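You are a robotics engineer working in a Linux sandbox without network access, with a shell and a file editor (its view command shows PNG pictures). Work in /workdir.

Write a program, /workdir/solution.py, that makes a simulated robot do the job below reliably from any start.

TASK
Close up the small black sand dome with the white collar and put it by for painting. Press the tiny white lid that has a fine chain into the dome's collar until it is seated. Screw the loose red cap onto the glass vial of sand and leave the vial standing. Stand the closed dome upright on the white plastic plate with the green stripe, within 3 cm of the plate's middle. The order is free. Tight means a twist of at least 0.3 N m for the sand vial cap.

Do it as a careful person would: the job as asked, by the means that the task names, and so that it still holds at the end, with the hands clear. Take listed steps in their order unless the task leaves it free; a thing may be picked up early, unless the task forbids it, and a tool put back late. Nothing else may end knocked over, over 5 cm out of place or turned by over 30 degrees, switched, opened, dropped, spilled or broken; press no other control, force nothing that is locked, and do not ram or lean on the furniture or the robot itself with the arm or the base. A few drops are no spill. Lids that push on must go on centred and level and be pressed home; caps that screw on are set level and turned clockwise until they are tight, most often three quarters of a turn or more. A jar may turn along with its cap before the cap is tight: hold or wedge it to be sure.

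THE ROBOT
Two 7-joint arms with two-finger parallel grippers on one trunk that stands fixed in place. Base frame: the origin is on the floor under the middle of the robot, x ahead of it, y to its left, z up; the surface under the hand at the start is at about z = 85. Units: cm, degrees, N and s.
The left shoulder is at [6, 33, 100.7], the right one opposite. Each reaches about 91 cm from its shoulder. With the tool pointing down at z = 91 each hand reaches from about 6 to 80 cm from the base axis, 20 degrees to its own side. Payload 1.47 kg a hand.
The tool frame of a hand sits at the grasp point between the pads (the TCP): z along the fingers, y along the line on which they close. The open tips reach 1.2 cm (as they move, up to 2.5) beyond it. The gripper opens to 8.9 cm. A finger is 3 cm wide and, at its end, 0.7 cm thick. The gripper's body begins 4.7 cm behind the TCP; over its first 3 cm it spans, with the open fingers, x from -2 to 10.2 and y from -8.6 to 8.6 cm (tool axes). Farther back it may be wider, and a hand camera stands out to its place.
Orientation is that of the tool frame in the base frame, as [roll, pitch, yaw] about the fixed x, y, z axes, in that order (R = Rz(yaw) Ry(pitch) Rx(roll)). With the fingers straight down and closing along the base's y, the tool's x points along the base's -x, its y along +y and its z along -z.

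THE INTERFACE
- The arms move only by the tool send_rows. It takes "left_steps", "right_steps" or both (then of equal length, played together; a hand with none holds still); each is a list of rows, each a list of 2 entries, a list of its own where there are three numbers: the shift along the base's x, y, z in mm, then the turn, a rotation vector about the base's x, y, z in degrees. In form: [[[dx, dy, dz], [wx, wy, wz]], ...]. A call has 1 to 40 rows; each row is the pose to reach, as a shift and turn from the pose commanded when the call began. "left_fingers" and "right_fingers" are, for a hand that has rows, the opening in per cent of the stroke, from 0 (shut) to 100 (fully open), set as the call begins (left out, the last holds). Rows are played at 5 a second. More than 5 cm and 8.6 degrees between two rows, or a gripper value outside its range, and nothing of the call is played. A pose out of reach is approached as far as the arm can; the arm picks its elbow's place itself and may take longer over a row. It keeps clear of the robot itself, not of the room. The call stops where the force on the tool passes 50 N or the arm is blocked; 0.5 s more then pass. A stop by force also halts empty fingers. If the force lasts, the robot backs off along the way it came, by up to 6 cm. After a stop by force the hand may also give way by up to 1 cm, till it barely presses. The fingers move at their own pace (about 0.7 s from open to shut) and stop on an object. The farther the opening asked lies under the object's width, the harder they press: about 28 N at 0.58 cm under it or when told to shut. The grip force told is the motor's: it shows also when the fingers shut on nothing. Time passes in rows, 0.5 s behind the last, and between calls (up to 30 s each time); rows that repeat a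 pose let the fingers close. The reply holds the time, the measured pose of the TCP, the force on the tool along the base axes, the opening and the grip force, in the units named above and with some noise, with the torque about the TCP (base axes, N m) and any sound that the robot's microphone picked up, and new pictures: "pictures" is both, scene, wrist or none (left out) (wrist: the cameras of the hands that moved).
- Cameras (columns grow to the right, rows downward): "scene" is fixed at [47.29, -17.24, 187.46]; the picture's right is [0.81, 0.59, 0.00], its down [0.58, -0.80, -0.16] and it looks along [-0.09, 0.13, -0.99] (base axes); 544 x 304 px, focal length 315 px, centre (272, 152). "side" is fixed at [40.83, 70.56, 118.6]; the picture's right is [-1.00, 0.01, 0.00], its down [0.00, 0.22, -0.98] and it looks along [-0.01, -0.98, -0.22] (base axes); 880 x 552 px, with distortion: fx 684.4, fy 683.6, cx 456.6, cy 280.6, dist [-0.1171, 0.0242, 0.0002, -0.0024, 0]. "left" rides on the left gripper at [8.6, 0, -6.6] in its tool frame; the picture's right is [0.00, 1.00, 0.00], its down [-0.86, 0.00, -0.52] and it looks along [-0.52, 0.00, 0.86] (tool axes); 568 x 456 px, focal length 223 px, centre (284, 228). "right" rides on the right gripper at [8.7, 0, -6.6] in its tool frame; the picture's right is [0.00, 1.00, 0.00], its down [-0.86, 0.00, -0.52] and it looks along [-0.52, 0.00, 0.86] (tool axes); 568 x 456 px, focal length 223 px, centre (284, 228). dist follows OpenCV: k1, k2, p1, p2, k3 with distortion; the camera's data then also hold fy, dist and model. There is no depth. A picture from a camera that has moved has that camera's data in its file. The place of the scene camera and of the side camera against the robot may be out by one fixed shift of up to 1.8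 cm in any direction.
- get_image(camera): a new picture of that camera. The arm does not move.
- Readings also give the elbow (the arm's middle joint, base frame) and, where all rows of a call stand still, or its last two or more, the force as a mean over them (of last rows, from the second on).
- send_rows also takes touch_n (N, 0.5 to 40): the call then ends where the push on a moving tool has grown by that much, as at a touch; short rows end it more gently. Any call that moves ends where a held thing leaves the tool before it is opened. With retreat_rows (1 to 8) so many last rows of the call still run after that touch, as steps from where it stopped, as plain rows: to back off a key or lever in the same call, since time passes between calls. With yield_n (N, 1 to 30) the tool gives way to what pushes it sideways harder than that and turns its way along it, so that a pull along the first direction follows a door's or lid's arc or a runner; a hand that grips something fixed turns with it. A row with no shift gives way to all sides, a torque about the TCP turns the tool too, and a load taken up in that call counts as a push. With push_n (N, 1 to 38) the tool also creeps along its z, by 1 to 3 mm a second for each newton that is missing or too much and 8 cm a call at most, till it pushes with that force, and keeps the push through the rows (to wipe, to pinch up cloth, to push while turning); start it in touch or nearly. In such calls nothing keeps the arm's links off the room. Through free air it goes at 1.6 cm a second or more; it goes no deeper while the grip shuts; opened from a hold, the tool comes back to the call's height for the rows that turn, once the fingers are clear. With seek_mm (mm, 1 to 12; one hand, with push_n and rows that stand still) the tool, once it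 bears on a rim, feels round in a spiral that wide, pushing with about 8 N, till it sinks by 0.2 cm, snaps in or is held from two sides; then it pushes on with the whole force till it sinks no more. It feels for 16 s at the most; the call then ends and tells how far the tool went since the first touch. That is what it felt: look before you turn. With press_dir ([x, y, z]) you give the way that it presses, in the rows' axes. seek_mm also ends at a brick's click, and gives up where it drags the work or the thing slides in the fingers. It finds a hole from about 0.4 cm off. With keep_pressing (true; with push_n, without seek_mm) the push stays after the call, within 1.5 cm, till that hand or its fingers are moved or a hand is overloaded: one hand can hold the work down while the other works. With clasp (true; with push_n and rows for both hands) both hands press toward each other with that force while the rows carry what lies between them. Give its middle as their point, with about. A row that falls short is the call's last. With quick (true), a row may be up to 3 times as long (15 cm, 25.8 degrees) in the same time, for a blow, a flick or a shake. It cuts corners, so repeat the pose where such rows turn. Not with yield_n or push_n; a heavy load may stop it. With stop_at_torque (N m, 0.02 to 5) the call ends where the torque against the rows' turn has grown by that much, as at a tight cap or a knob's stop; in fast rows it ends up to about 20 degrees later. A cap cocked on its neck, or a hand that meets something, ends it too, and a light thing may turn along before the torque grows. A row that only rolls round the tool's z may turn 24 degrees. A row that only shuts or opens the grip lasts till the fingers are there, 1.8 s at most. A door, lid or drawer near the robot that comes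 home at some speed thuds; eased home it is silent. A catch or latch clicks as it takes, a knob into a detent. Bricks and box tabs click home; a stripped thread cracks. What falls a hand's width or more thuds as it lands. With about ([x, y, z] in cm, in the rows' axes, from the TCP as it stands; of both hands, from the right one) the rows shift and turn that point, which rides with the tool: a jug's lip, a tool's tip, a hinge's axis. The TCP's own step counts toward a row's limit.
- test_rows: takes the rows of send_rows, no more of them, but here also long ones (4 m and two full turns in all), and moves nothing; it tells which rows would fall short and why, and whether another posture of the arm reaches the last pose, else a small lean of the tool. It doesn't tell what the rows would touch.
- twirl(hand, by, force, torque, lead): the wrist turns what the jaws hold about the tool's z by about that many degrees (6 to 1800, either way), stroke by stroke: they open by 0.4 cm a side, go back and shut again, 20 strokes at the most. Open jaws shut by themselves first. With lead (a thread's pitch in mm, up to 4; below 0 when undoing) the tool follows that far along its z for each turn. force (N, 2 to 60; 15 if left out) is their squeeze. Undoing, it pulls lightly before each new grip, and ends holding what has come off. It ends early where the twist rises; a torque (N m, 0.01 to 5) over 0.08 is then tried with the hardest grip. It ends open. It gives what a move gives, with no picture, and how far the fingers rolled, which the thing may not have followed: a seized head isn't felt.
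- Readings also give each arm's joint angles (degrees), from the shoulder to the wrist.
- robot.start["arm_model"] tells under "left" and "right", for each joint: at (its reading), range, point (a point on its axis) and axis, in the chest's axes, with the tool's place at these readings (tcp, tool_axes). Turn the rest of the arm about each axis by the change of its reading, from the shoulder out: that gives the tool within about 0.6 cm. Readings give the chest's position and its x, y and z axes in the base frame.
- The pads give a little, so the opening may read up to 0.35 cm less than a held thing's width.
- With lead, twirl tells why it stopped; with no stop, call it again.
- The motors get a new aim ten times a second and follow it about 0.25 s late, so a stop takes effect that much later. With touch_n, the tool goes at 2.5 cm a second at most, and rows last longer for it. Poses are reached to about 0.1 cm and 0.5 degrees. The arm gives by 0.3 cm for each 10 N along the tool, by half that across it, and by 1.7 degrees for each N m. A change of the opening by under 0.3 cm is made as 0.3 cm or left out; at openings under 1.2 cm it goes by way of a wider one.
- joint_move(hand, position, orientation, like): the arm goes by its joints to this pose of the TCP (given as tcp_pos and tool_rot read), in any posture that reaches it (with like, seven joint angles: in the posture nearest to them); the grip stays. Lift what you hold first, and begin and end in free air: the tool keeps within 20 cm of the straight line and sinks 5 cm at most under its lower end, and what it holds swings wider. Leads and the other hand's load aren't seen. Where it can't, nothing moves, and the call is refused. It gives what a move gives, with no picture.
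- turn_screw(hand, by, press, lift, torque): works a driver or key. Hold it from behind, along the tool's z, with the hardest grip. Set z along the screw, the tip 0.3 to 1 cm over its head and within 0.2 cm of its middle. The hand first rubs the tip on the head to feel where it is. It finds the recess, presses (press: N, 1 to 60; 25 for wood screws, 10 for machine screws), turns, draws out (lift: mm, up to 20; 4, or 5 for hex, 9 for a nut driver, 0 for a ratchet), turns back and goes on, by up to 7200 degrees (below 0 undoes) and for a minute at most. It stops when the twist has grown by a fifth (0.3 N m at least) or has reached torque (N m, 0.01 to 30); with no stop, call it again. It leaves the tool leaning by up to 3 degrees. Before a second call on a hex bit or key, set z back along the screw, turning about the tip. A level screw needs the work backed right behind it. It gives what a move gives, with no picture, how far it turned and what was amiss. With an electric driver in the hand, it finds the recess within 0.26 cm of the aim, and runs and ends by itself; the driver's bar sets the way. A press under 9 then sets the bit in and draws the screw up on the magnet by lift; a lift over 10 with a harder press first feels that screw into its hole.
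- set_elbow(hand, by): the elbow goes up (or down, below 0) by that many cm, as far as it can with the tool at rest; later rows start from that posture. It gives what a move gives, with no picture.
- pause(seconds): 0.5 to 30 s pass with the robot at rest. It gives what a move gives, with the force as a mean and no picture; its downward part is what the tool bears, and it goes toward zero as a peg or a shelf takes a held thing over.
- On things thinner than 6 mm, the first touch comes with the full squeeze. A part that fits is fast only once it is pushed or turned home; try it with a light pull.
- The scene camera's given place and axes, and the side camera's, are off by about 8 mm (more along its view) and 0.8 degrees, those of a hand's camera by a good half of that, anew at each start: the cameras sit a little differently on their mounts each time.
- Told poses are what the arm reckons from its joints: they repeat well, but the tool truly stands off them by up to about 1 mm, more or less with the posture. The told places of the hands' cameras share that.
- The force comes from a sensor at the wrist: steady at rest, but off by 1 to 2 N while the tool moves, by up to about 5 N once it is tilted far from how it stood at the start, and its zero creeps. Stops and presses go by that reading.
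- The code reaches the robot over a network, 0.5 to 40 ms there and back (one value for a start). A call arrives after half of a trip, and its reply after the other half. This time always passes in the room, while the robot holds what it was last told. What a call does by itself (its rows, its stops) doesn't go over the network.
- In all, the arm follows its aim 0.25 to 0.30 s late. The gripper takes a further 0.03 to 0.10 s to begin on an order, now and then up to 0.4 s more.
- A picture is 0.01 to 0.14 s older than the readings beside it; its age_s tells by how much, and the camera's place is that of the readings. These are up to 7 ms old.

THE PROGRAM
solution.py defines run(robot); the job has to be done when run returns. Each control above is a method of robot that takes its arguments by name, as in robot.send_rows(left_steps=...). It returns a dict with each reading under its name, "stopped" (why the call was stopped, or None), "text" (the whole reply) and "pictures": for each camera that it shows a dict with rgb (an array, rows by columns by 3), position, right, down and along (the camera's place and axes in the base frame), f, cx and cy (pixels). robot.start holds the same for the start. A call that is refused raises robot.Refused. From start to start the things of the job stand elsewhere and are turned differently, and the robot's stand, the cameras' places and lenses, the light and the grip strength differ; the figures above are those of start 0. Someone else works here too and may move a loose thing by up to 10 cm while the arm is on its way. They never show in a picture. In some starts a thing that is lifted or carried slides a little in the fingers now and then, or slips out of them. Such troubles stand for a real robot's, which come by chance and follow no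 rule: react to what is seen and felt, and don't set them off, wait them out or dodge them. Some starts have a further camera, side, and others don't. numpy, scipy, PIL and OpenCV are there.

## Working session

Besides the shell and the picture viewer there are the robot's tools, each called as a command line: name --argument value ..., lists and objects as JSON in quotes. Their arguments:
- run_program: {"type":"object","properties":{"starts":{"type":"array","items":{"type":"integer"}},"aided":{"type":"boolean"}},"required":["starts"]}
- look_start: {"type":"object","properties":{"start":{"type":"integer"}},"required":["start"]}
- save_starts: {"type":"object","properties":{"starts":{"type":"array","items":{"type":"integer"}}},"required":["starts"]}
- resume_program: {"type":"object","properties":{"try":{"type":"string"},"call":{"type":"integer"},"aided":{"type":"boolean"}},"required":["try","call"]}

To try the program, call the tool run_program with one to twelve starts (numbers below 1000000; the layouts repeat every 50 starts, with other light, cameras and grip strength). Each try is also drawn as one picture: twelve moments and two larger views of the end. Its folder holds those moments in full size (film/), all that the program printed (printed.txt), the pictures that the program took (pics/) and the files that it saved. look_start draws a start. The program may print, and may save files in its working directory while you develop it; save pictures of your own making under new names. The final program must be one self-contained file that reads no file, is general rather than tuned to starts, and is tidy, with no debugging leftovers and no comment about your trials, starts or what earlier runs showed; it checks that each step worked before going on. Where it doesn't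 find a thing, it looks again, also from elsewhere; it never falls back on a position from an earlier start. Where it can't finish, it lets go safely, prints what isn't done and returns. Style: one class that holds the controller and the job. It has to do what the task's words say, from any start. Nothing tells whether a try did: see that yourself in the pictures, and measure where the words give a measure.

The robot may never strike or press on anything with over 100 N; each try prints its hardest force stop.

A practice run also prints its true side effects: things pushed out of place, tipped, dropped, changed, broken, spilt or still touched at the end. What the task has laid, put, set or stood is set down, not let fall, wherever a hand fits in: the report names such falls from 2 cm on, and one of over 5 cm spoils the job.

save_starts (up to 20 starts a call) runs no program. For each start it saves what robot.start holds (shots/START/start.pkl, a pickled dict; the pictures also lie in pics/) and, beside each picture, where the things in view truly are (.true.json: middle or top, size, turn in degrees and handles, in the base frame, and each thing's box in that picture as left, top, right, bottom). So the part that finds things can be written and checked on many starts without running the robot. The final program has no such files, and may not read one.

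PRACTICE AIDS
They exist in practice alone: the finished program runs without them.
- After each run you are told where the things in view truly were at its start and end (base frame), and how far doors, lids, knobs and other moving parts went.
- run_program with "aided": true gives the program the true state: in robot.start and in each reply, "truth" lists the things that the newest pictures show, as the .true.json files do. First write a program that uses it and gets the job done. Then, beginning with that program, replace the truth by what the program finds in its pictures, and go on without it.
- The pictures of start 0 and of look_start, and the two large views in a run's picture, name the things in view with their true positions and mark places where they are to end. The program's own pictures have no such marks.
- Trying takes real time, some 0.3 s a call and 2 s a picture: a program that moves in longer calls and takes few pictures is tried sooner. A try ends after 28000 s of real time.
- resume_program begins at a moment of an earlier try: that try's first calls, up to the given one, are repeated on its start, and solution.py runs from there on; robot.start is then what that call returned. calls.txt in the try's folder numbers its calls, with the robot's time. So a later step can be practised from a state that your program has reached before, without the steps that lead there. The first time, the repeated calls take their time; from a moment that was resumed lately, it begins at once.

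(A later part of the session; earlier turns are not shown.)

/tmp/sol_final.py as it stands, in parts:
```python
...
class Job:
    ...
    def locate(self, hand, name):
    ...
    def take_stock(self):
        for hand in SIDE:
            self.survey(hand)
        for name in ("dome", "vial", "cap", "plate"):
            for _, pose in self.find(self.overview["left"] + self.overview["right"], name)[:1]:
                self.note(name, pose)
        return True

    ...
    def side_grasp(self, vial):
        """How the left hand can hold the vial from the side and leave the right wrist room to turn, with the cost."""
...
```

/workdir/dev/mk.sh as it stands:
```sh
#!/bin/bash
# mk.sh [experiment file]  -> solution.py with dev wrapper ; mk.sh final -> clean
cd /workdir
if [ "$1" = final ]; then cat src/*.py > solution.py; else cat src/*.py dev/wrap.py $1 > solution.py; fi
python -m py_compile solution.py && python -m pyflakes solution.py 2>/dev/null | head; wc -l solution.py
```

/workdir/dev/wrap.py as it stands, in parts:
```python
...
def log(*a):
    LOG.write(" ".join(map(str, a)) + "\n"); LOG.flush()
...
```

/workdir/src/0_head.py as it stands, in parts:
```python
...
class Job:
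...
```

run_program --starts '[30,31,32,33,34,35,36,37]'

```text
start 30: the program ran to its end; ended at 830 s after 431 calls; force stops 0; side effects: none; picture: runs/090_start30/film.png
truly, at the start (base frame, cm): sand dome middle [40.2, -3.2, 87.2], turned 29.0 degrees; sand vial middle [34.1, -26.0, 88.3], turned -178.0 degrees; styrene plate middle [33.7, -18.1, 85.2], turned 165.0 degrees; brass wire offcut middle [51.0, -3.5, 85.2], turned -88.0 degrees; sand vial cap middle [46.0, -23.0, 85.5], turned -90.0 degrees; ruled memo pad middle [59.7, 13.5, 85.2], turned -128.0 degrees; steam dome middle [64.4, 10.6, 89.4], turned -124.0 degrees; pin vice middle [51.7, -15.3, 85.4], turned 84.0 degrees; lid chain toggle middle [61.9, 15.4, 85.6], turned to -9.2 degrees (shut 0.0, open 110.0); chained dome lid middle [63.6, 16.3, 86.0], turned 19.0 degrees; red marking pen middle [58.7, 22.6, 85.3], turned 136.0 degrees; fine paint brush middle [54.9, -27.3, 85.3], turned 82.0 degrees; glue cap middle [67.2, 18.7, 92.0], turned -78.0 degrees; small parts bag middle [62.4, 21.4, 85.2]; sanding block middle [56.0, -45.0, 86.5], turned -82.0 degrees; cement brush cap middle [70.6, 13.7, 88.3], turned -94.0 degrees
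truly, at the end (base frame, cm): sand dome middle [33.9, -18.2, 87.5], turned 29.0 degrees; sand vial middle [34.1, -26.0, 88.3], turned -178.0 degrees; styrene plate middle [33.7, -18.1, 85.2], turned 165.0 degrees; lid blank middle [53.0, 44.0, 85.5], turned -90.0 degrees; needle file middle [51.7, 33.5, 85.1], turned -86.0 degrees; sand vial cap middle [46.0, -23.0, 85.5], turned -90.0 degrees; sanding block middle [56.0, -45.0, 86.5], turned -82.0 degrees; lid blank middle [54.5, 48.5, 85.5], turned -90.0 degrees; raw lid casting middle [53.0, 53.5, 85.7], turned -90.0 degrees; fine paint brush middle [54.9, -27.3, 85.3], turned 82.0 degrees; silicone lid mould middle [58.0, 35.0, 86.6], turned -90.0 degrees; raw lid casting middle [54.5, 57.5, 85.7], turned -90.0 degrees; soft dusting brush middle [59.5, -29.0, 85.5], turned 96.0 degrees; pin vice middle [51.7, -15.3, 85.4], turned 84.0 degrees; mixing cup middle [56.0, 62.5, 87.4], turned -90.0 degrees; stirring stick middle [60.0, 53.5, 85.1], turned -82.0 degrees
truly, parts that move: lid chain toggle turns from 0 (shut) to 110 (open) degrees: -9.2 at the start, -9.2 to -9.2 on the way, -9.2 at the end; parts box lid turns from 0 (shut) to 105 (open) degrees: -0 at the start, -0 to -0 on the way, -0 at the end; smokebox door turns from 0 (shut) to 100 (open) degrees: 0 at the start, 0 to 0 on the way, 0 at the end; leading wheels turns from 0 (shut) to 360 (open) degrees: -0 at the start, -0 to -0 on the way, -0 at the end
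Setback: the left hand fell short
Setback: the left hand fell short
Setback: the left hand fell short
Setback: the left hand fell short
Setback: the left hand fell short
Setback: the left hand fell short
Setback: the left hand fell short
Setback: the left hand fell short
Setback: the left hand fell short
Setback: the left hand fell short
Setback: the left hand fell short
Setback: the left hand fell short
Setback: the left hand fell short
Setback: the left hand fell short
Setback: the left hand fell short
Setback: the left hand fell short
Setback: the left hand fell short
Setback: the left hand fell short
Setback: the left hand fell short
Setback: the left hand fell short
Setback: the left hand fell short
Setback: the left hand fell short
Setback: the left hand fell short
Setback: the left hand fell short
Setback: the left hand fell short
Setback: the left hand fell short
Setback: the left hand fell short
Setback: the left hand fell short
Setback: the left hand fell short
Setback: the left hand fell short
Setback: the left hand fell short
Setback: the left hand fell short
Setback: the left hand fell short
Setback: the left hand fell short
Setback: the left hand fell short
Setback: the left hand fell short
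Setback: the left hand fell short
Setback: the left hand fell short
Setback: the left hand fell short
Setback: the left hand fell short
The dome stands 0.3 cm from the plate's middle.
Not done: the dome is not closed; the vial's cap is not tight.

start 31: the program ran to its end; ended at 784 s after 319 calls; force stops 0; side effects: none; picture: runs/090_start31/film.png
truly, at the start (base frame, cm): sand dome middle [51.3, -0.9, 87.2], turned 106.0 degrees; sand vial middle [43.4, -7.4, 88.3], turned -130.0 degrees; styrene plate middle [41.6, -22.6, 85.2], turned 58.0 degrees; sand vial cap middle [51.0, -13.0, 85.5], turned -90.0 degrees; brass wire offcut middle [56.0, 6.5, 85.2], turned -88.0 degrees; pin vice middle [56.7, -5.3, 85.4], turned 84.0 degrees; fine paint brush middle [59.9, -17.3, 85.3], turned 82.0 degrees; soft dusting brush middle [64.5, -19.0, 85.5], turned 96.0 degrees; ruled memo pad middle [64.7, 23.5, 85.2], turned -128.0 degrees; steam dome middle [69.4, 20.6, 89.4], turned -124.0 degrees; sanding block middle [61.0, -35.0, 86.5], turned -82.0 degrees; lid chain toggle middle [66.9, 25.4, 85.6], turned to -9.2 degrees (shut 0.0, open 110.0); engine black jar lid middle [70.0, -8.0, 88.8], turned -90.0 degrees; red marking pen middle [63.7, 32.6, 85.3], turned 136.0 degrees; chained dome lid middle [68.6, 26.3, 86.0], turned 19.0 degrees; glue cap middle [72.2, 28.7, 92.0], turned -78.0 degrees
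truly, at the end (base frame, cm): sand dome middle [41.5, -22.7, 87.5], turned 109.0 degrees; sand vial middle [43.4, -7.4, 88.3], turned -133.0 degrees; styrene plate middle [41.6, -22.6, 85.2], turned 58.0 degrees; chained dome lid middle [41.5, -22.7, 89.5], turned -102.0 degrees; lid chain toggle middle [41.4, -22.9, 86.5], turned to -0.3 degrees (shut 0.0, open 110.0); needle file middle [56.7, 43.5, 85.1], turned -86.0 degrees; sanding block middle [61.0, -35.0, 86.5], turned -82.0 degrees; lid blank middle [58.0, 54.0, 85.5], turned -90.0 degrees; sand vial cap middle [43.4, -7.4, 91.4], turned -94.0 degrees; silicone lid mould middle [63.0, 45.0, 86.6], turned -90.0 degrees; red marking pen middle [63.7, 32.6, 85.3], turned 136.0 degrees; lid blank middle [59.5, 58.5, 85.5], turned -90.0 degrees; bench rag middle [64.3, -52.3, 85.1], its own corners [[56.7, -44.6, 85.1], [57.8, -60.4, 85.2], [71.5, -59.7, 85.1], [70.4, -44.0, 85.1]], 100% lying open; fine paint brush middle [59.9, -17.3, 85.3], turned 82.0 degrees
truly, parts that move: lid chain toggle turns from 0 (shut) to 110 (open) degrees: -9.2 at the start, -29.8 to 18.2 on the way, -0.3 at the end; locomotive bell turns from 0 (shut) to 50 (open) degrees: 0 at the start, 0 to 0 on the way, 0 at the end; smokebox door turns from 0 (shut) to 100 (open) degrees: 0 at the start, 0 to 0 on the way, 0 at the end; parts box lid turns from 0 (shut) to 105 (open) degrees: -0 at the start, -0 to -0 on the way, -0 at the end; first lid chain link turns from 0 (shut) to 110 (open) degrees: -48.1 at the start, -50.8 to -47.5 on the way, -47.5 at the end
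Setback: the dome is not where it was
The lid snapped in and stands 0.66 cm over the collar.
The cap holds against a twist of 0.38 N m.
The dome stands 0.1 cm from the plate's middle.
All done.

start 32: the program ran to its end; ended at 745 s after 323 calls; force stops 0; side effects: none; picture: runs/090_start32/film.png
truly, at the start (base frame, cm): sand dome middle [55.5, 4.3, 87.2], turned -7.0 degrees; sand vial middle [40.2, 11.5, 88.3], turned -67.0 degrees; styrene plate middle [41.7, -8.6, 85.2], turned 50.0 degrees; brass wire offcut middle [61.0, 1.5, 85.2], turned -88.0 degrees; sand vial cap middle [56.0, -18.0, 85.5], turned -90.0 degrees; pin vice middle [61.7, -10.3, 85.4], turned 84.0 degrees; ruled memo pad middle [69.7, 18.5, 85.2], turned -128.0 degrees; needle file middle [61.7, 38.5, 85.1], turned -86.0 degrees; red marking pen middle [68.7, 27.6, 85.3], turned 136.0 degrees; steam dome middle [74.4, 15.6, 89.4], turned -124.0 degrees; chained dome lid middle [73.6, 21.3, 86.0], turned 19.0 degrees
truly, at the end (base frame, cm): sand dome middle [41.8, -8.6, 87.5], turned 0.0 degrees; sand vial middle [40.1, 11.4, 88.3], turned -68.0 degrees; styrene plate middle [41.7, -8.6, 85.2], turned 50.0 degrees; sand vial cap middle [40.1, 11.4, 91.4], turned 164.0 degrees; chained dome lid middle [41.9, -8.6, 89.5], turned -100.0 degrees; needle file middle [61.7, 38.5, 85.1], turned -86.0 degrees; lid blank middle [63.0, 49.0, 85.5], turned -90.0 degrees; sanding block middle [66.0, -40.0, 86.5], turned -82.0 degrees; lid blank middle [64.5, 53.5, 85.5], turned -90.0 degrees; silicone lid mould middle [68.0, 40.0, 86.6], turned -90.0 degrees
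truly, parts that move: lid chain toggle turns from 0 (shut) to 110 (open) degrees: -9.2 at the start, -25.8 to 17 on the way, 9.9 at the end; smokebox door turns from 0 (shut) to 100 (open) degrees: 0 at the start, 0 to 0 on the way, 0 at the end; first driving wheels turns from 0 (shut) to 360 (open) degrees: -0 at the start, -0 to -0 on the way, -0 at the end; parts box lid turns from 0 (shut) to 105 (open) degrees: -0 at the start, -0 to -0 on the way, -0 at the end; first lid chain link turns from 0 (shut) to 110 (open) degrees: -44.7 at the start, -48.1 to -44.5 on the way, -44.5 at the end
The lid snapped in and stands 0.66 cm over the collar.
Setback: stopped in row 23 (right hand): the held thing left the tool; the commanded pose is now the measured one
The cap holds against a twist of 0.41 N m.
The dome stands 0.1 cm from the plate's middle.
All done.

start 33: the program ran to its end; ended at 953 s after 396 calls; force stops 0; side effects: none; picture: runs/090_start33/film.png
truly, at the start (base frame, cm): sand dome middle [47.4, 5.6, 87.2], turned -62.0 degrees; sand vial middle [46.2, -21.2, 88.3], turned 41.0 degrees; styrene plate middle [44.7, -7.5, 85.2], turned 98.0 degrees; sand vial cap middle [51.0, -18.0, 85.5], turned -90.0 degrees; pin vice middle [56.7, -10.3, 85.4], turned 84.0 degrees; fine paint brush middle [59.9, -22.3, 85.3], turned 82.0 degrees; brass wire offcut middle [56.0, 1.5, 85.2], turned -88.0 degrees; soft dusting brush middle [64.5, -24.0, 85.5], turned 96.0 degrees; ruled memo pad middle [64.7, 18.5, 85.2], turned -128.0 degrees; steam dome middle [69.4, 15.6, 89.4], turned -124.0 degrees; engine black jar lid middle [70.0, -13.0, 88.8], turned -90.0 degrees; red marking pen middle [63.7, 27.6, 85.3], turned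 136.0 degrees; sanding block middle [61.0, -40.0, 86.5], turned -82.0 degrees; lid chain toggle middle [66.9, 20.4, 85.6], turned to -9.2 degrees (shut 0.0, open 110.0); needle file middle [56.7, 38.5, 85.1], turned -86.0 degrees; engine black paint jar middle [70.0, -13.0, 87.0], turned -90.0 degrees
truly, at the end (base frame, cm): sand dome middle [44.6, -7.4, 87.5], turned -84.0 degrees; sand vial middle [46.0, -21.2, 88.3], turned 41.0 degrees; styrene plate middle [44.7, -7.5, 85.2], turned 98.0 degrees; sand vial cap middle [46.0, -21.2, 91.4], turned -87.0 degrees; needle file middle [56.7, 38.5, 85.1], turned -86.0 degrees; sanding block middle [61.0, -40.0, 86.5], turned -82.0 degrees; silicone lid mould middle [63.0, 40.0, 86.6], turned -90.0 degrees; chained dome lid middle [44.6, -7.4, 89.5], turned 17.0 degrees; fine paint brush middle [59.9, -22.3, 85.3], turned 82.0 degrees; lid chain toggle middle [44.8, -7.4, 86.4], turned to -0.1 degrees (shut 0.0, open 110.0); red marking pen middle [63.7, 27.6, 85.3], turned 136.0 degrees
truly, parts that move: lid chain toggle turns from 0 (shut) to 110 (open) degrees: -9.2 at the start, -9.8 to 22.2 on the way, -0.1 at the end; parts box lid turns from 0 (shut) to 105 (open) degrees: -0 at the start, -0 to -0 on the way, -0 at the end; locomotive bell turns from 0 (shut) to 50 (open) degrees: 0 at the start, 0 to 0 on the way, 0 at the end; smokebox door turns from 0 (shut) to 100 (open) degrees: 0 at the start, 0 to 0 on the way, 0 at the end; first driving wheels turns from 0 (shut) to 360 (open) degrees: -0 at the start, -0 to -0 on the way, -0 at the end; first lid chain link turns from 0 (shut) to 110 (open) degrees: -46.9 at the start, -46.9 to -44.8 on the way, -44.9 at the end; second lid chain link turns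 from 0 (shut) to 110 (open) degrees: -0 at the start, -0 to -0 on the way, 0 at the end; bench lamp switch turns from -24 (shut) to 24 (open) degrees: 24 at the start, 24 to 24 on the way, 24 at the end
The lid snapped in and stands 0.66 cm over the collar.
The cap holds against a twist of 0.39 N m.
The dome stands 0.1 cm from the plate's middle.
All done.

start 34: the program ran to its end; ended at 702 s after 303 calls; force stops 0; side effects: none; picture: runs/090_start34/film.png
truly, at the start (base frame, cm): sand dome middle [42.7, 1.5, 87.2], turned 145.0 degrees; sand vial middle [53.5, 9.7, 88.3], turned -165.0 degrees; styrene plate middle [41.8, 11.8, 85.2], turned 163.0 degrees; sand vial cap middle [51.0, -18.0, 85.5], turned -90.0 degrees; pin vice middle [56.7, -10.3, 85.4], turned 84.0 degrees; fine paint brush middle [59.9, -22.3, 85.3], turned 82.0 degrees; soft dusting brush middle [64.5, -24.0, 85.5], turned 96.0 degrees; needle file middle [56.7, 38.5, 85.1], turned -86.0 degrees; engine black jar lid middle [70.0, -13.0, 88.8], turned -90.0 degrees; ruled memo pad middle [64.7, 18.5, 85.2], turned -128.0 degrees; red marking pen middle [63.7, 27.6, 85.3], turned 136.0 degrees; steam dome middle [69.4, 15.6, 89.4], turned -124.0 degrees; engine black paint jar middle [70.0, -13.0, 87.0], turned -90.0 degrees; lid chain toggle middle [66.9, 20.4, 85.6], turned to -9.2 degrees (shut 0.0, open 110.0); chained dome lid middle [68.6, 21.3, 86.0], turned 19.0 degrees; glue cap middle [72.2, 23.7, 92.0], turned -78.0 degrees
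truly, at the end (base frame, cm): sand dome middle [41.8, 11.8, 87.5], turned 140.0 degrees; sand vial middle [53.5, 9.9, 88.3], turned -172.0 degrees; styrene plate middle [41.8, 11.8, 85.2], turned 163.0 degrees; needle file middle [56.7, 38.5, 85.1], turned -86.0 degrees; chained dome lid middle [41.7, 11.8, 89.5], turned -118.0 degrees; lid blank middle [58.0, 49.0, 85.5], turned -90.0 degrees; sanding block middle [61.0, -40.0, 86.5], turned -82.0 degrees; lid chain toggle middle [41.6, 11.7, 86.5], turned to 0.0 degrees (shut 0.0, open 110.0); silicone lid mould middle [63.0, 40.0, 86.6], turned -90.0 degrees; lid blank middle [59.5, 53.5, 85.5], turned -90.0 degrees; raw lid casting middle [58.0, 58.5, 85.7], turned -90.0 degrees; fine paint brush middle [59.9, -22.3, 85.3], turned 82.0 degrees; sand vial cap middle [53.5, 9.9, 91.4], turned -82.0 degrees; part-a bottle cap middle [71.5, 50.0, 95.8], turned -80.0 degrees; red marking pen middle [63.7, 27.6, 85.3], turned 136.0 degrees; raw lid casting middle [59.5, 62.5, 85.7], turned -90.0 degrees
truly, parts that move: lid chain toggle turns from 0 (shut) to 110 (open) degrees: -9.2 at the start, -28.1 to 16.3 on the way, 0 at the end; parts box lid turns from 0 (shut) to 105 (open) degrees: -0 at the start, -0 to -0 on the way, -0 at the end; locomotive bell turns from 0 (shut) to 50 (open) degrees: 0 at the start, 0 to 0 on the way, 0 at the end; smokebox door turns from 0 (shut) to 100 (open) degrees: 0 at the start, 0 to 0 on the way, 0 at the end; first driving wheels turns from 0 (shut) to 360 (open) degrees: -0 at the start, -0 to -0 on the way, -0 at the end
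The lid snapped in and stands 0.66 cm over the collar.
The cap holds against a twist of 0.38 N m.
The dome stands 0.1 cm from the plate's middle.
All done.

start 35: the program ran to its end; ended at 663 s after 278 calls; force stops 0; side effects: none; picture: runs/090_start35/film.png
truly, at the start (base frame, cm): sand dome middle [45.8, 17.2, 87.2], turned -148.0 degrees; sand vial middle [38.6, 5.4, 88.3], turned 135.0 degrees; styrene plate middle [40.9, -16.8, 85.2], turned 10.0 degrees; sand vial cap middle [56.0, -13.0, 85.5], turned -90.0 degrees; pin vice middle [61.7, -5.3, 85.4], turned 84.0 degrees; fine paint brush middle [64.9, -17.4, 85.3], turned 82.0 degrees; needle file middle [61.7, 43.5, 85.1], turned -86.0 degrees; red marking pen middle [68.7, 32.6, 85.3], turned 136.0 degrees; ruled memo pad middle [69.7, 23.5, 85.2], turned -128.0 degrees; soft dusting brush middle [69.5, -19.0, 85.5], turned 96.0 degrees; steam dome middle [74.4, 20.6, 89.4], turned -124.0 degrees; silicone lid mould middle [68.0, 45.0, 86.6], turned -90.0 degrees; glue cap middle [77.2, 28.7, 92.0], turned -78.0 degrees; chained dome lid middle [73.6, 26.3, 86.0], turned 19.0 degrees; small parts bag middle [72.4, 31.4, 85.2]; engine black jar lid middle [75.0, -8.0, 88.8], turned -90.0 degrees
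truly, at the end (base frame, cm): sand dome middle [41.0, -16.8, 87.5], turned -154.0 degrees; sand vial middle [38.8, 5.5, 88.3], turned 135.0 degrees; styrene plate middle [40.9, -16.8, 85.2], turned 10.0 degrees; needle file middle [61.7, 43.5, 85.1], turned -86.0 degrees; sand vial cap middle [38.8, 5.5, 91.4], turned -74.0 degrees; sanding block middle [66.0, -35.0, 86.5], turned -82.0 degrees; lid blank middle [63.0, 54.0, 85.5], turned -90.0 degrees
truly, parts that move: smokebox door turns from 0 (shut) to 100 (open) degrees: 0 at the start, 0 to 0 on the way, 0 at the end; near coupling rod turns from 0 (shut) to 360 (open) degrees: 0 at the start, 0 to 0 on the way, 0 at the end; lid chain toggle turns from 0 (shut) to 110 (open) degrees: -9.2 at the start, -32.6 to 11 on the way, 0.1 at the end; parts box lid turns from 0 (shut) to 105 (open) degrees: -0 at the start, -0 to -0 on the way, -0 at the end; second lid chain link turns from 0 (shut) to 110 (open) degrees: 0.3 at the start, -0.3 to 0.3 on the way, 0.1 at the end; first lid chain link turns from 0 (shut) to 110 (open) degrees: -48.4 at the start, -69 to -48.3 on the way, -48.3 at the end; third lid chain link turns from 0 (shut) to 110 (open) degrees: -0 at the start, -1.6 to -0 on the way, -0 at the end
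The lid snapped in and stands 0.66 cm over the collar.
The cap holds against a twist of 0.39 N m.
The dome stands 0.0 cm from the plate's middle.
All done.

start 36: the program ran to its end; ended at 884 s after 466 calls; force stops 0; side effects: none; picture: runs/090_start36/film.png
truly, at the start (base frame, cm): sand dome middle [36.1, 3.3, 87.2], turned 108.0 degrees; sand vial middle [35.3, -25.8, 88.3], turned -8.0 degrees; styrene plate middle [35.5, -9.3, 85.2], turned 162.0 degrees; sand vial cap middle [51.0, -23.0, 85.5], turned -90.0 degrees; pin vice middle [56.7, -15.3, 85.4], turned 84.0 degrees; fine paint brush middle [59.9, -27.3, 85.3], turned 82.0 degrees; soft dusting brush middle [64.5, -29.0, 85.5], turned 96.0 degrees; sanding block middle [61.0, -45.0, 86.5], turned -82.0 degrees; engine black jar lid middle [70.0, -18.0, 88.8], turned -90.0 degrees; engine black paint jar middle [70.0, -18.0, 87.0], turned -90.0 degrees; ruled memo pad middle [64.7, 13.5, 85.2], turned -128.0 degrees; steam dome middle [69.4, 10.6, 89.4], turned -124.0 degrees; red marking pen middle [63.7, 22.6, 85.3], turned 136.0 degrees; glue cap middle [72.2, 18.7, 92.0], turned -78.0 degrees; chained dome lid middle [68.6, 16.3, 86.0], turned 19.0 degrees; needle file middle [56.7, 33.5, 85.1], turned -86.0 degrees
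truly, at the end (base frame, cm): sand dome middle [35.5, -9.5, 87.5], turned 109.0 degrees; sand vial middle [35.3, -25.8, 88.3], turned -8.0 degrees; styrene plate middle [35.5, -9.3, 85.2], turned 162.0 degrees; sand vial cap middle [51.0, -23.0, 85.5], turned -90.0 degrees; needle file middle [56.7, 33.5, 85.1], turned -86.0 degrees; lid blank middle [58.0, 44.0, 85.5], turned -90.0 degrees; sanding block middle [61.0, -45.0, 86.5], turned -82.0 degrees; lid blank middle [59.5, 48.5, 85.5], turned -90.0 degrees; raw lid casting middle [58.0, 53.5, 85.7], turned -90.0 degrees; fine paint brush middle [59.9, -27.3, 85.3], turned 82.0 degrees; silicone lid mould middle [63.0, 35.0, 86.6], turned -90.0 degrees; raw lid casting middle [59.5, 57.5, 85.7], turned -90.0 degrees; part-a bottle cap middle [71.5, 45.0, 95.8], turned -80.0 degrees; soft dusting brush middle [64.5, -29.0, 85.5], turned 96.0 degrees; pin vice middle [56.7, -15.3, 85.4], turned 84.0 degrees; mixing cup middle [61.0, 62.5, 87.4], turned -90.0 degrees
truly, parts that move: parts box lid turns from 0 (shut) to 105 (open) degrees: -0 at the start, -0 to -0 on the way, -0 at the end; smokebox door turns from 0 (shut) to 100 (open) degrees: 0 at the start, 0 to 0 on the way, 0 at the end; leading wheels turns from 0 (shut) to 360 (open) degrees: -0 at the start, -0 to -0 on the way, -0 at the end; lid chain toggle turns from 0 (shut) to 110 (open) degrees: -9.2 at the start, -9.2 to -9.2 on the way, -9.2 at the end
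Setback: the left hand fell short
Setback: the left hand fell short
Setback: the left hand fell short
Setback: the left hand fell short
Setback: the left hand fell short
Setback: the left hand fell short
Setback: the left hand fell short
Setback: the left hand fell short
Setback: the left hand fell short
Setback: the left hand fell short
Setback: the left hand fell short
Setback: the left hand fell short
Setback: the left hand fell short
Setback: the left hand fell short
Setback: the left hand fell short
Setback: the left hand fell short
Setback: the left hand fell short
Setback: the left hand fell short
Setback: the left hand fell short
Setback: the left hand fell short
Setback: the left hand fell short
Setback: the left hand fell short
Setback: the left hand fell short
Setback: the left hand fell short
Setback: the left hand fell short
Setback: the left hand fell short
Setback: the left hand fell short
Setback: the left hand fell short
Setback: the left hand fell short
Setback: the left hand fell short
Setback: the left hand fell short
Setback: the left hand fell short
Setback: the left hand fell short
Setback: the left hand fell short
Setback: the left hand fell short
Setback: the left hand fell short
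Setback: the left hand fell short
Setback: the left hand fell short
Setback: the left hand fell short
Setback: the left hand fell short
The dome stands 0.2 cm from the plate's middle.
Not done: the dome is not closed; the vial's cap is not tight.

start 37: the program ran to its end; ended at 773 s after 326 calls; force stops 0; side effects: none; picture: runs/090_start37/film.png
truly, at the start (base frame, cm): sand dome middle [39.1, 5.7, 87.2], turned -45.0 degrees; sand vial middle [41.2, -9.2, 88.3], turned 11.0 degrees; styrene plate middle [31.5, -31.1, 85.2], turned 25.0 degrees; sand vial cap middle [46.0, -18.0, 85.5], turned -90.0 degrees; fine paint brush middle [54.9, -22.3, 85.3], turned 82.0 degrees; sanding block middle [56.0, -40.0, 86.5], turned -82.0 degrees; soft dusting brush middle [59.5, -24.0, 85.5], turned 96.0 degrees; pin vice middle [51.7, -10.3, 85.4], turned 84.0 degrees; engine black jar lid middle [65.0, -13.0, 88.8], turned -90.0 degrees; engine black paint jar middle [65.0, -13.0, 87.0], turned -90.0 degrees; brush pot middle [72.0, -25.0, 88.7], turned -90.0 degrees; steam dome middle [64.4, 15.6, 89.4], turned -124.0 degrees; ruled memo pad middle [59.7, 18.5, 85.2], turned -128.0 degrees; glue cap middle [67.2, 23.7, 92.0], turned -78.0 degrees; red marking pen middle [58.7, 27.6, 85.3], turned 136.0 degrees; chained dome lid middle [63.6, 21.3, 86.0], turned 19.0 degrees
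truly, at the end (base frame, cm): sand dome middle [31.6, -31.0, 87.5], turned -40.0 degrees; sand vial middle [41.3, -9.1, 88.3], turned 10.0 degrees; styrene plate middle [31.5, -31.1, 85.2], turned 25.0 degrees; chained dome lid middle [31.7, -31.1, 89.5], turned -117.0 degrees; needle file middle [51.7, 38.5, 85.1], turned -86.0 degrees; sanding block middle [56.0, -40.0, 86.5], turned -82.0 degrees; lid blank middle [53.0, 49.0, 85.5], turned -90.0 degrees; silicone lid mould middle [58.0, 40.0, 86.6], turned -90.0 degrees; lid blank middle [54.5, 53.5, 85.5], turned -90.0 degrees; sand vial cap middle [41.3, -9.1, 91.4], turned -92.0 degrees; raw lid casting middle [53.0, 58.5, 85.7], turned -90.0 degrees; fine paint brush middle [54.9, -22.3, 85.3], turned 82.0 degrees; part-a bottle cap middle [66.5, 50.0, 95.8], turned -80.0 degrees; red marking pen middle [58.7, 27.6, 85.3], turned 136.0 degrees; soft dusting brush middle [59.5, -24.0, 85.5], turned 96.0 degrees; raw lid casting middle [54.5, 62.5, 85.7], turned -90.0 degrees
truly, parts that move: parts box lid turns from 0 (shut) to 105 (open) degrees: -0 at the start, -0 to -0 on the way, -0 at the end; smokebox door turns from 0 (shut) to 100 (open) degrees: 0 at the start, 0 to 0 on the way, 0 at the end; first driving wheels turns from 0 (shut) to 360 (open) degrees: -0 at the start, -0 to -0 on the way, -0 at the end; leading wheels turns from 0 (shut) to 360 (open) degrees: -0 at the start, -0 to -0 on the way, -0 at the end; lid chain toggle turns from 0 (shut) to 110 (open) degrees: -9.2 at the start, -42.9 to 17.5 on the way, -42.9 at the end; second lid chain link turns from 0 (shut) to 110 (open) degrees: -0.1 at the start, -0.1 to 0 on the way, 0 at the end; first lid chain link turns from 0 (shut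) to 110 (open) degrees: -43.4 at the start, -46.4 to -43.4 on the way, -43.6 at the end
The lid snapped in and stands 0.64 cm over the collar.
The cap holds against a twist of 0.39 N m.
The dome stands 0.1 cm from the plate's middle.
All done.
```

View /workdir/runs/090_start30/film.png

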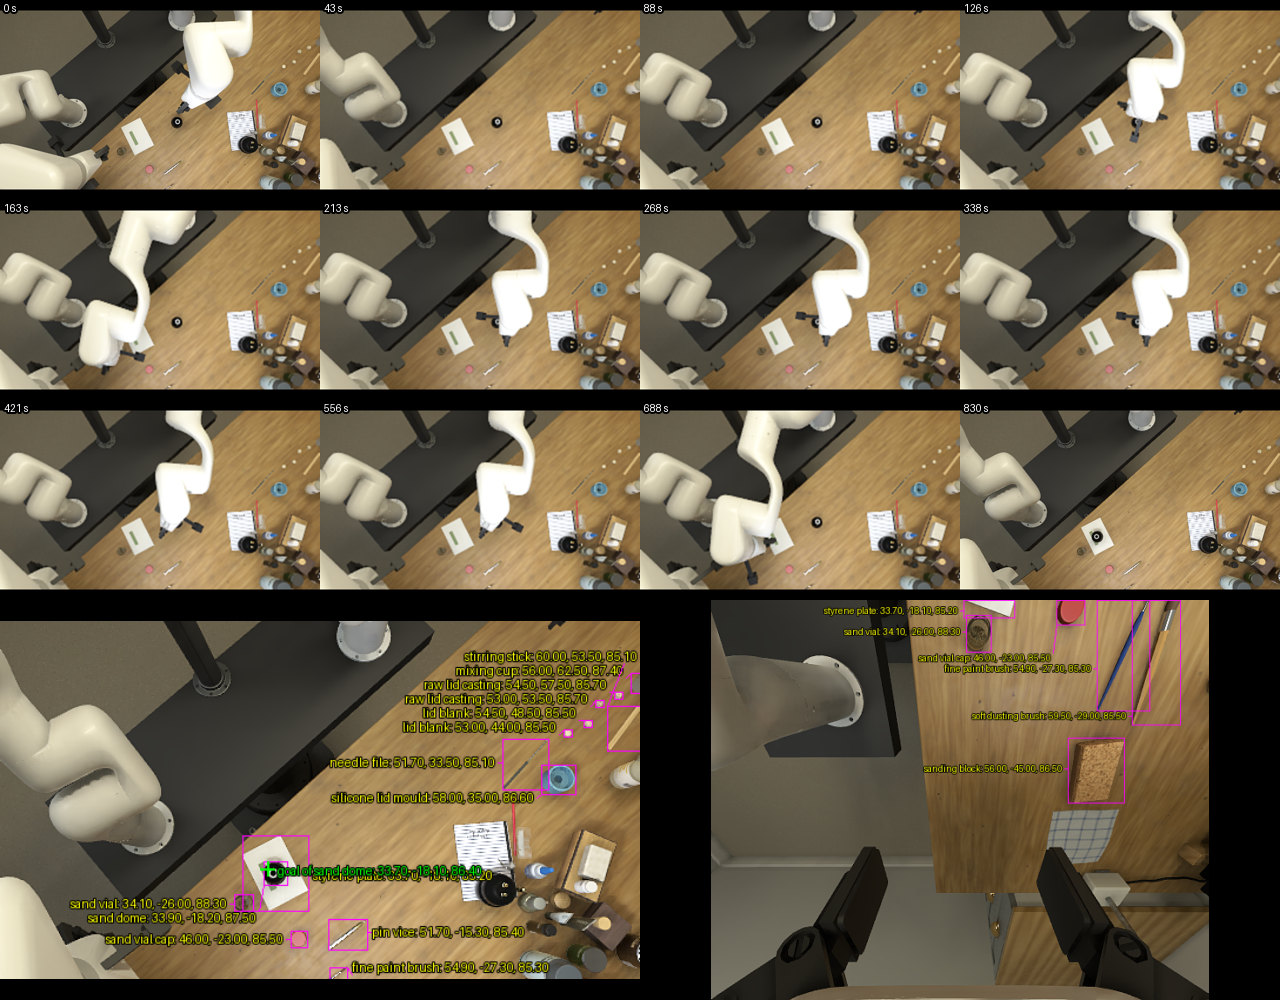

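```bash
cd /workdir && ls runs/090_start30 && sed -n 1,70p runs/090_start30/calls.txt | cut -c1-220; cat dev/wrap.py | head -120
```

```text
calls.txt
film
film.png
pics
printed.txt
solution.py
1 4.1 s send_rows
2 5.9 s joint_move
3 8.5 s send_rows
4 8.5 s get_image
5 11.7 s send_rows
6 11.7 s get_image
7 14.3 s send_rows
8 14.3 s get_image
9 19.1 s send_rows
10 19.1 s get_image
11 21.7 s send_rows
12 21.7 s get_image
13 42.5 s send_rows
14 44.3 s joint_move
15 48.5 s send_rows
16 48.5 s get_image
17 51.7 s send_rows
18 51.7 s get_image
19 54.3 s send_rows
20 54.3 s get_image
21 59.1 s send_rows
22 59.1 s get_image
23 61.7 s send_rows
24 61.7 s get_image
25 87.9 s send_rows
26 91.9 s send_rows
27 92.0 s get_image
28 95.7 s send_rows
29 95.8 s get_image
30 99.5 s send_rows
31 99.5 s get_image
32 103.3 s send_rows
33 103.4 s get_image
34 107.9 s send_rows
35 109.5 s send_rows
36 113.0 s send_rows
37 116.8 s send_rows
38 117.9 s set_elbow
39 117.9 s get_image
40 121.7 s send_rows
41 121.7 s get_image
42 125.5 s send_rows
43 125.5 s get_image
44 129.3 s send_rows
45 129.3 s get_image
46 133.1 s send_rows
47 133.2 s get_image
48 136.9 s send_rows
49 136.9 s get_image
50 138.8 s send_rows
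51 140.3 s send_rows
52 141.3 s send_rows
53 146.7 s send_rows
54 146.7 s get_image
55 150.5 s send_rows
56 150.5 s get_image
57 154.3 s send_rows
58 154.3 s get_image
59 158.1 s send_rows
60 158.1 s get_image
61 162.6 s send_rows
62 164.1 s send_rows
63 166.5 s send_rows
64 170.3 s send_rows
65 170.3 s get_image
66 174.1 s send_rows
67 174.1 s get_image
68 177.9 s send_rows
69 177.9 s get_image
70 181.7 s send_rows


# ======== dev wrapper ========
import sys, pickle, time, traceback, functools, os
np.set_printoptions(precision=2, suppress=True, linewidth=220)
LOG = open('log.txt', 'w')
def log(*a):
    LOG.write(" ".join(map(str, a)) + "\n"); LOG.flush()
def brief(v):
    if isinstance(v, SimpleNamespace): return f'<v{getattr(v,"n","")}>'
    if isinstance(v, np.ndarray): return str(v.round(2)).replace('\n','') if v.size < 13 else f'<{v.shape}>'
    if isinstance(v, (list, tuple)): return '(' + ','.join(brief(x) for x in v[:4]) + (')' if len(v) < 5 else '..)') if len(v) < 15 else f'<{len(v)}>'
    if isinstance(v, (float, np.floating)): return f'{v:.2f}'
    return getattr(v, '__name__', str(v))[:60]
class Spy:
    KEEP = ('sand dome', 'sand vial', 'sand vial cap', 'chained dome lid', 'lid chain toggle', 'styrene plate')
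    def __init__(s, robot):
        s.r = robot; s.start = robot.start; s.Refused = robot.Refused; s.calls = 0; s.q = [0]; s.t = 0; s.T = {}; s.note(robot.start)
    def note(s, r):
        s.now = {t['name']: t for t in r.get('truth') or [] if t['name'] in s.KEEP and 'centre' in t}; s.T.update(s.now)
    def __getattr__(s, n):
        def call(**k):
            r = getattr(s.r, n)(**k); s.calls += 1
            if r.get('truth'): s.note(r)
            if n in ('set_elbow', 'joint_move'): log('      ', n, np.round(s.q).astype(int), np.round(r[k['hand'] + '_joint angles']).astype(int), r[k['hand'] + '_elbow'], r['clock'] - s.t)
            if 'clock' in r and n == 'send_rows': s.t = r['clock']; s.q = r[('left' if 'left_steps' in k else 'right') + '_joint angles']
            if r.get('heard'): log('      HEARD', r['heard'])
            if r.get('stopped') and 'as was asked' not in r['stopped']: log('      STOP', s.calls, r['stopped'][:150])
            return r
        return call
def truth(J, *names):
    return ' '.join(f"[{n.split()[-1]} {t['centre']}" + ''.join(f' {k}={t[k]}' for k in ('tilt', 'axis') if k in t) + ']' for n, t in J.robot.now.items() if not names or n.split()[-1] in names)
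DEPTH = [0]
def traced(name):
    f = getattr(Job, name)
    @functools.wraps(f)
    def g(self, *a, **k):
        t = time.process_time(); quiet = name in QUIET
        if not quiet: log('  ' * DEPTH[0] + f'>{name}{brief(a)} #{self.robot.calls} t={self.state["clock"]:.0f}')
        DEPTH[0] += 1
        try: r = f(self, *a, **k)
        except Exception as e:
            log('  ' * DEPTH[0] + f'!{name} {e!r} #{self.robot.calls}'); raise
        finally: DEPTH[0] -= 1
        if quiet or r is not None: log('  ' * DEPTH[0] + f'<{name}{brief(a) if quiet else ""} = {brief(r)} ({time.process_time() - t:.1f}s)')
        return r
    setattr(Job, name, g)
QUIET = 'find choose has_chain shows'.split()
SKIP = 'fit_mount ease lift rest carried orient_cap note round_about grasps twist find_collar insist run spot fit calibrate bar_judge span Setback line follow upright carry spare_reach route lid_grasps pose gap aim_here move shift fingers holds reaches inward straighten park look take_in free_pixels camera project plane flatten grain match_table sweep fuse cell map_room skin leeway clearance travel likeness section band oblong sample outline judge climb candidates scan'.split()
for _n, _f in list(vars(Job).items()):
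    if not _n.startswith('_') and _n not in SKIP and type(_f).__name__ == 'function': traced(_n)
_look = Job.look
def look(self, hand):
    p = self.robot.get_image(camera=hand)['pictures'][hand]; v = self.take_in(hand, p); v.n = self.robot.calls
    pickle.dump((p, self.robot.now, {k: x for k, x in self.state.items() if k not in ('pictures', 'truth')}, hand, dict(self.mount), self.table), open(f'v{v.n}.pkl', 'wb'))
    log('  ' * DEPTH[0] + f'look {hand[0]} v{v.n}', brief(np.concatenate(self.aim[hand]).round(1)), truth(self, *SHOW))
    return v
Job.look = look
_move = Job.follow
def move(self, hand, *a, **k):
    try: r = _move(self, hand, *a, **k); return r
    finally:
        S = self.state
        if VERBOSE or sys.exc_info()[0] or k.keys() & {'touch_n', 'stop_at_torque'} or sys._getframe(1).f_code.co_name in ('feel_in',) or sys._getframe(2).f_code.co_name == 'guide' or sys._getframe(2).f_code.co_name == 'tighten' or np.linalg.norm(S[hand + '_contact_force']) > 6:
            log('  ' * DEPTH[0] + f'mv {hand[0]} #{self.robot.calls}', S[hand + '_tcp_pos'], brief(self.aim[hand][1].round()), 'F', S[hand + '_contact_force'], 'Tz', S[hand + '_ft_torque'][2], 'g', S[hand + '_finger_gap'], S[hand + '_finger_force'], 'stop' if S['stopped'] else '', np.round(S[hand + '_joint angles']).astype(int) if VERBOSE or sys.exc_info()[0] else '', brief(a[0][-1].round(1)) if sys.exc_info()[0] else '', S['text'][:200] if sys.exc_info()[0] else '')
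Job.follow = move
import builtins
def print(*a):
    log('PRINT', *a)
    if not str(a[0]).startswith(('Setback','The lid may')): builtins.print(*a)
_climb = Job.climb
def climb(self, *a, **k):
    r = _climb(self, *a, **k)
    if sys._getframe(1).f_code.co_name in CLIMBS or sys._getframe(2).f_code.co_name in CLIMBS: log('  ' * DEPTH[0] + 'climb', brief(r))
    return r
Job.climb = climb
CLIMBS = ('confirm', 'find_bar_x', 'examine_cap', 'find_held_lid', 'align')
VERBOSE = False; SHOW = ()
def run(robot):
    J = Job(Spy(robot))
    try: main(J)
    except Exception: log(traceback.format_exc()); print(traceback.format_exc().splitlines()[-1][:150])
    import resource; log('RSS', resource.getrusage(0).ru_maxrss // 1024, 'CPU', time.process_time())
    state = {k: v for k, v in vars(J).items() if k in ('mount', 'table', 'relief', 'places', 'aim')}
    pickle.dump(state, open('state.pkl', 'wb'))
_holds = Job.holds
def holds(self, hand, name):
    r = _holds(self, hand, name); log('  ' * DEPTH[0] + 'holds', name, r, self.gap(hand), self.state[hand + '_finger_force']); return r
Job.holds = holds
def main(J): J.run()
def restore(J, d):
    vars(J).update({k: v for k, v in pickle.load(open(f'/workdir/runs/{d}/state.pkl', 'rb')).items() if k != 'aim'}); J.map_room()
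    for h in SIDE:
        J.aim[h] = None, np.array([160. * SIDE[h], 0, 0]); J.aim_here(h)
def zf(J, h='left'):
    S = J.state; return f"{np.array(S[h + '_tcp_pos'])} F{np.array(S.get(h + '_mean force', S[h + '_contact_force']))} g{S[h + '_finger_gap']}"
```

```bash
cd /workdir && cp -r src dev/src_bak7 && cat > dev/exp_short.py <<'EOF'

def main(J):
    J.take_stock()
    log(J.places)
    for k in range(1):
        try: J.locate("left", "vial")
        except Job.Setback as e: log('SETBACK', e); log(J.state['text'])
    log(J.side_grasp(J.places['vial']))
EOF
dev/mk.sh dev/exp_short.py
```

```text
1455 solution.py
```

run_program --starts '[30,36]' --aided true

```text
start 30: the program ran to its end; ended at 96 s after 31 calls; force stops 0; side effects: none; picture: runs/091_start30/film.png
truly, at the start (base frame, cm): sand dome middle [40.2, -3.2, 87.2], turned 29.0 degrees; sand vial middle [34.1, -26.0, 88.3], turned -178.0 degrees; styrene plate middle [33.7, -18.1, 85.2], turned 165.0 degrees; brass wire offcut middle [51.0, -3.5, 85.2], turned -88.0 degrees; sand vial cap middle [46.0, -23.0, 85.5], turned -90.0 degrees; ruled memo pad middle [59.7, 13.5, 85.2], turned -128.0 degrees; steam dome middle [64.4, 10.6, 89.4], turned -124.0 degrees; pin vice middle [51.7, -15.3, 85.4], turned 84.0 degrees; lid chain toggle middle [61.9, 15.4, 85.6], turned to -9.2 degrees (shut 0.0, open 110.0); chained dome lid middle [63.6, 16.3, 86.0], turned 19.0 degrees; red marking pen middle [58.7, 22.6, 85.3], turned 136.0 degrees; fine paint brush middle [54.9, -27.3, 85.3], turned 82.0 degrees; glue cap middle [67.2, 18.7, 92.0], turned -78.0 degrees; small parts bag middle [62.4, 21.4, 85.2]; sanding block middle [56.0, -45.0, 86.5], turned -82.0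 degrees; cement brush cap middle [70.6, 13.7, 88.3], turned -94.0 degrees
truly, at the end (base frame, cm): sand dome middle [40.2, -3.2, 87.2], turned 29.0 degrees; sand vial middle [34.1, -26.0, 88.3], turned -178.0 degrees; styrene plate middle [33.7, -18.1, 85.2], turned 165.0 degrees; sand vial cap middle [46.0, -23.0, 85.5], turned -90.0 degrees; pin vice middle [51.7, -15.3, 85.4], turned 84.0 degrees; fine paint brush middle [54.9, -27.3, 85.3], turned 82.0 degrees; soft dusting brush middle [59.5, -29.0, 85.5], turned 96.0 degrees; brass wire offcut middle [51.0, -3.5, 85.2], turned -88.0 degrees; sanding block middle [56.0, -45.0, 86.5], turned -82.0 degrees; engine black jar lid middle [65.0, -18.0, 88.8], turned -90.0 degrees; engine black paint jar middle [65.0, -18.0, 87.0], turned -90.0 degrees; brush pot middle [72.0, -30.0, 88.7], turned -90.0 degrees; bench rag middle [59.3, -62.3, 85.1], its own corners [[51.7, -54.6, 85.1], [52.8, -70.4, 85.2], [66.5, -69.7, 85.1], [65.4, -54.0, 85.1]], 100% lying open
truly, parts that move: lid chain toggle turns from 0 (shut) to 110 (open) degrees: -9.2 at the start, -9.2 to -9.2 on the way, -9.2 at the end; parts box lid turns from 0 (shut) to 105 (open) degrees: -0 at the start, -0 to -0 on the way, -0 at the end; smokebox door turns from 0 (shut) to 100 (open) degrees: 0 at the start, 0 to 0 on the way, 0 at the end; leading wheels turns from 0 (shut) to 360 (open) degrees: -0 at the start, -0 to -0 on the way, -0 at the end

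start 36: the program ran to its end; ended at 96 s after 31 calls; force stops 0; side effects: none; picture: runs/091_start36/film.png
truly, at the start (base frame, cm): sand dome middle [36.1, 3.3, 87.2], turned 108.0 degrees; sand vial middle [35.3, -25.8, 88.3], turned -8.0 degrees; styrene plate middle [35.5, -9.3, 85.2], turned 162.0 degrees; sand vial cap middle [51.0, -23.0, 85.5], turned -90.0 degrees; pin vice middle [56.7, -15.3, 85.4], turned 84.0 degrees; fine paint brush middle [59.9, -27.3, 85.3], turned 82.0 degrees; soft dusting brush middle [64.5, -29.0, 85.5], turned 96.0 degrees; sanding block middle [61.0, -45.0, 86.5], turned -82.0 degrees; engine black jar lid middle [70.0, -18.0, 88.8], turned -90.0 degrees; engine black paint jar middle [70.0, -18.0, 87.0], turned -90.0 degrees; ruled memo pad middle [64.7, 13.5, 85.2], turned -128.0 degrees; steam dome middle [69.4, 10.6, 89.4], turned -124.0 degrees; red marking pen middle [63.7, 22.6, 85.3], turned 136.0 degrees; glue cap middle [72.2, 18.7, 92.0], turned -78.0 degrees; chained dome lid middle [68.6, 16.3, 86.0], turned 19.0 degrees; needle file middle [56.7, 33.5, 85.1], turned -86.0 degrees
truly, at the end (base frame, cm): sand dome middle [36.1, 3.3, 87.2], turned 108.0 degrees; sand vial middle [35.3, -25.8, 88.3], turned -8.0 degrees; styrene plate middle [35.5, -9.3, 85.2], turned 162.0 degrees; sand vial cap middle [51.0, -23.0, 85.5], turned -90.0 degrees; pin vice middle [56.7, -15.3, 85.4], turned 84.0 degrees; fine paint brush middle [59.9, -27.3, 85.3], turned 82.0 degrees; soft dusting brush middle [64.5, -29.0, 85.5], turned 96.0 degrees; sanding block middle [61.0, -45.0, 86.5], turned -82.0 degrees; engine black jar lid middle [70.0, -18.0, 88.8], turned -90.0 degrees;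 engine black paint jar middle [70.0, -18.0, 87.0], turned -90.0 degrees; brush pot middle [77.0, -30.0, 88.7], turned -90.0 degrees
truly, parts that move: parts box lid turns from 0 (shut) to 105 (open) degrees: -0 at the start, -0 to -0 on the way, -0 at the end; smokebox door turns from 0 (shut) to 100 (open) degrees: 0 at the start, 0 to 0 on the way, 0 at the end; leading wheels turns from 0 (shut) to 360 (open) degrees: -0 at the start, -0 to -0 on the way, -0 at the end
```

```bash
cd /workdir && for s in 30 36; do tail -n 25 runs/091_start$s/log.txt | cut -c1-420; echo; done; grep -h "" runs/0[6-8]*_start*/log.txt 2>/dev/null | grep -c "fell short"
```

```text
left_tcp_pos: [31.83, -25.26, 97.02]
left_tool_rot: [179.9, 0.1, -27.1]
left_contact_force: [0.0, 0.1, -0.1]
left_ft_torque: [-0.01, 0.01, 0.0]
left_finger_gap: 8.88
left_finger_force: 0.1
left_joint angles: [62.9, 34.9, 4.8, 68.0, -2.7, 77.2, 40.4]
left_elbow: [15.2, 14.1, 121.81]
left hand out of reach, approached as far as the arm can: row 6 (row 6: the arm would meet the other arm; short by 0.1 cm and 6.0 degrees)
right_tcp_pos: [31.98, -40.01, 113.04]
right_tool_rot: [179.9, -0.2, 90.1]
right_contact_force: [0.0, 0.2, -0.1]
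right_ft_torque: [-0.02, 0.02, -0.01]
right_finger_gap: 8.88
right_finger_force: 0.0
right_joint angles: [22.5, -43.2, -21.6, 122.6, -14.6, 98.1, -85.8]
right_elbow: [-8.49, -41.09, 125.41]
left joints allow a turn about the tool's z of: [160.0, -40.0]
chest position: [0.01, 0.02, 100.69]
chest axes: [[1.0, 0.0, 0.0], [0.0, 1.0, 0.0], [0.0, 0.0, 1.0]]
>side_grasp([ 34.08 -26.    85.03   0.     0.  ]) #31 t=96
  <choose(left,4.50,<18>) = ([ 35.32 -25.07  89.04],[ 36.99 -75.     0.  ],3.55) (0.0s)
<side_grasp = ([ 35.32 -25.07  89.04],[ 36.99 -75.     0.  ],3.55) (0.3s)
(array([ 35.32, -25.07,  89.04]), array([ 36.99, -75.  ,   0.  ]), np.float64(3.5529100605267727))
RSS 267 CPU 37.884650548

left_tcp_pos: [33.19, -25.2, 96.92]
left_tool_rot: [-179.8, 0.1, -25.1]
left_contact_force: [0.0, 0.2, -0.4]
left_ft_torque: [-0.04, -0.01, 0.0]
left_finger_gap: 8.89
left_finger_force: 0.1
left_joint angles: [62.5, 36.5, 3.9, 65.6, -2.5, 78.2, 41.1]
left_elbow: [15.7, 13.59, 121.2]
left hand out of reach, approached as far as the arm can: row 6 (row 6: the arm would meet the other arm; short by 0.1 cm and 4.0 degrees)
right_tcp_pos: [32.0, -40.05, 112.98]
right_tool_rot: [179.8, -0.2, 89.8]
right_contact_force: [0.2, 0.3, 0.0]
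right_ft_torque: [-0.04, 0.02, -0.01]
right_finger_gap: 8.89
right_finger_force: 0.0
right_joint angles: [22.7, -43.3, -21.7, 122.8, -14.7, 98.0, -85.5]
right_elbow: [-8.49, -41.19, 125.4]
left joints allow a turn about the tool's z of: [230.0, -140.0]
chest position: [0.0, -0.0, 100.71]
chest axes: [[1.0, 0.0, 0.0], [0.0, 1.0, 0.0], [0.0, 0.0, 1.0]]
>side_grasp([ 35.39 -25.89  85.03   0.     0.  ]) #31 t=96
  <choose(left,4.50,<19>) = ([ 35.85 -24.41  89.04],[ 72.6 -75.    0. ],2.25) (0.0s)
<side_grasp = ([ 35.85 -24.41  89.04],[ 72.6 -75.    0. ],2.25) (0.3s)
(array([ 35.85, -24.41,  89.04]), array([ 72.6, -75. ,   0. ]), np.float64(2.2518424875390157))
RSS 267 CPU 37.005602669

12
```

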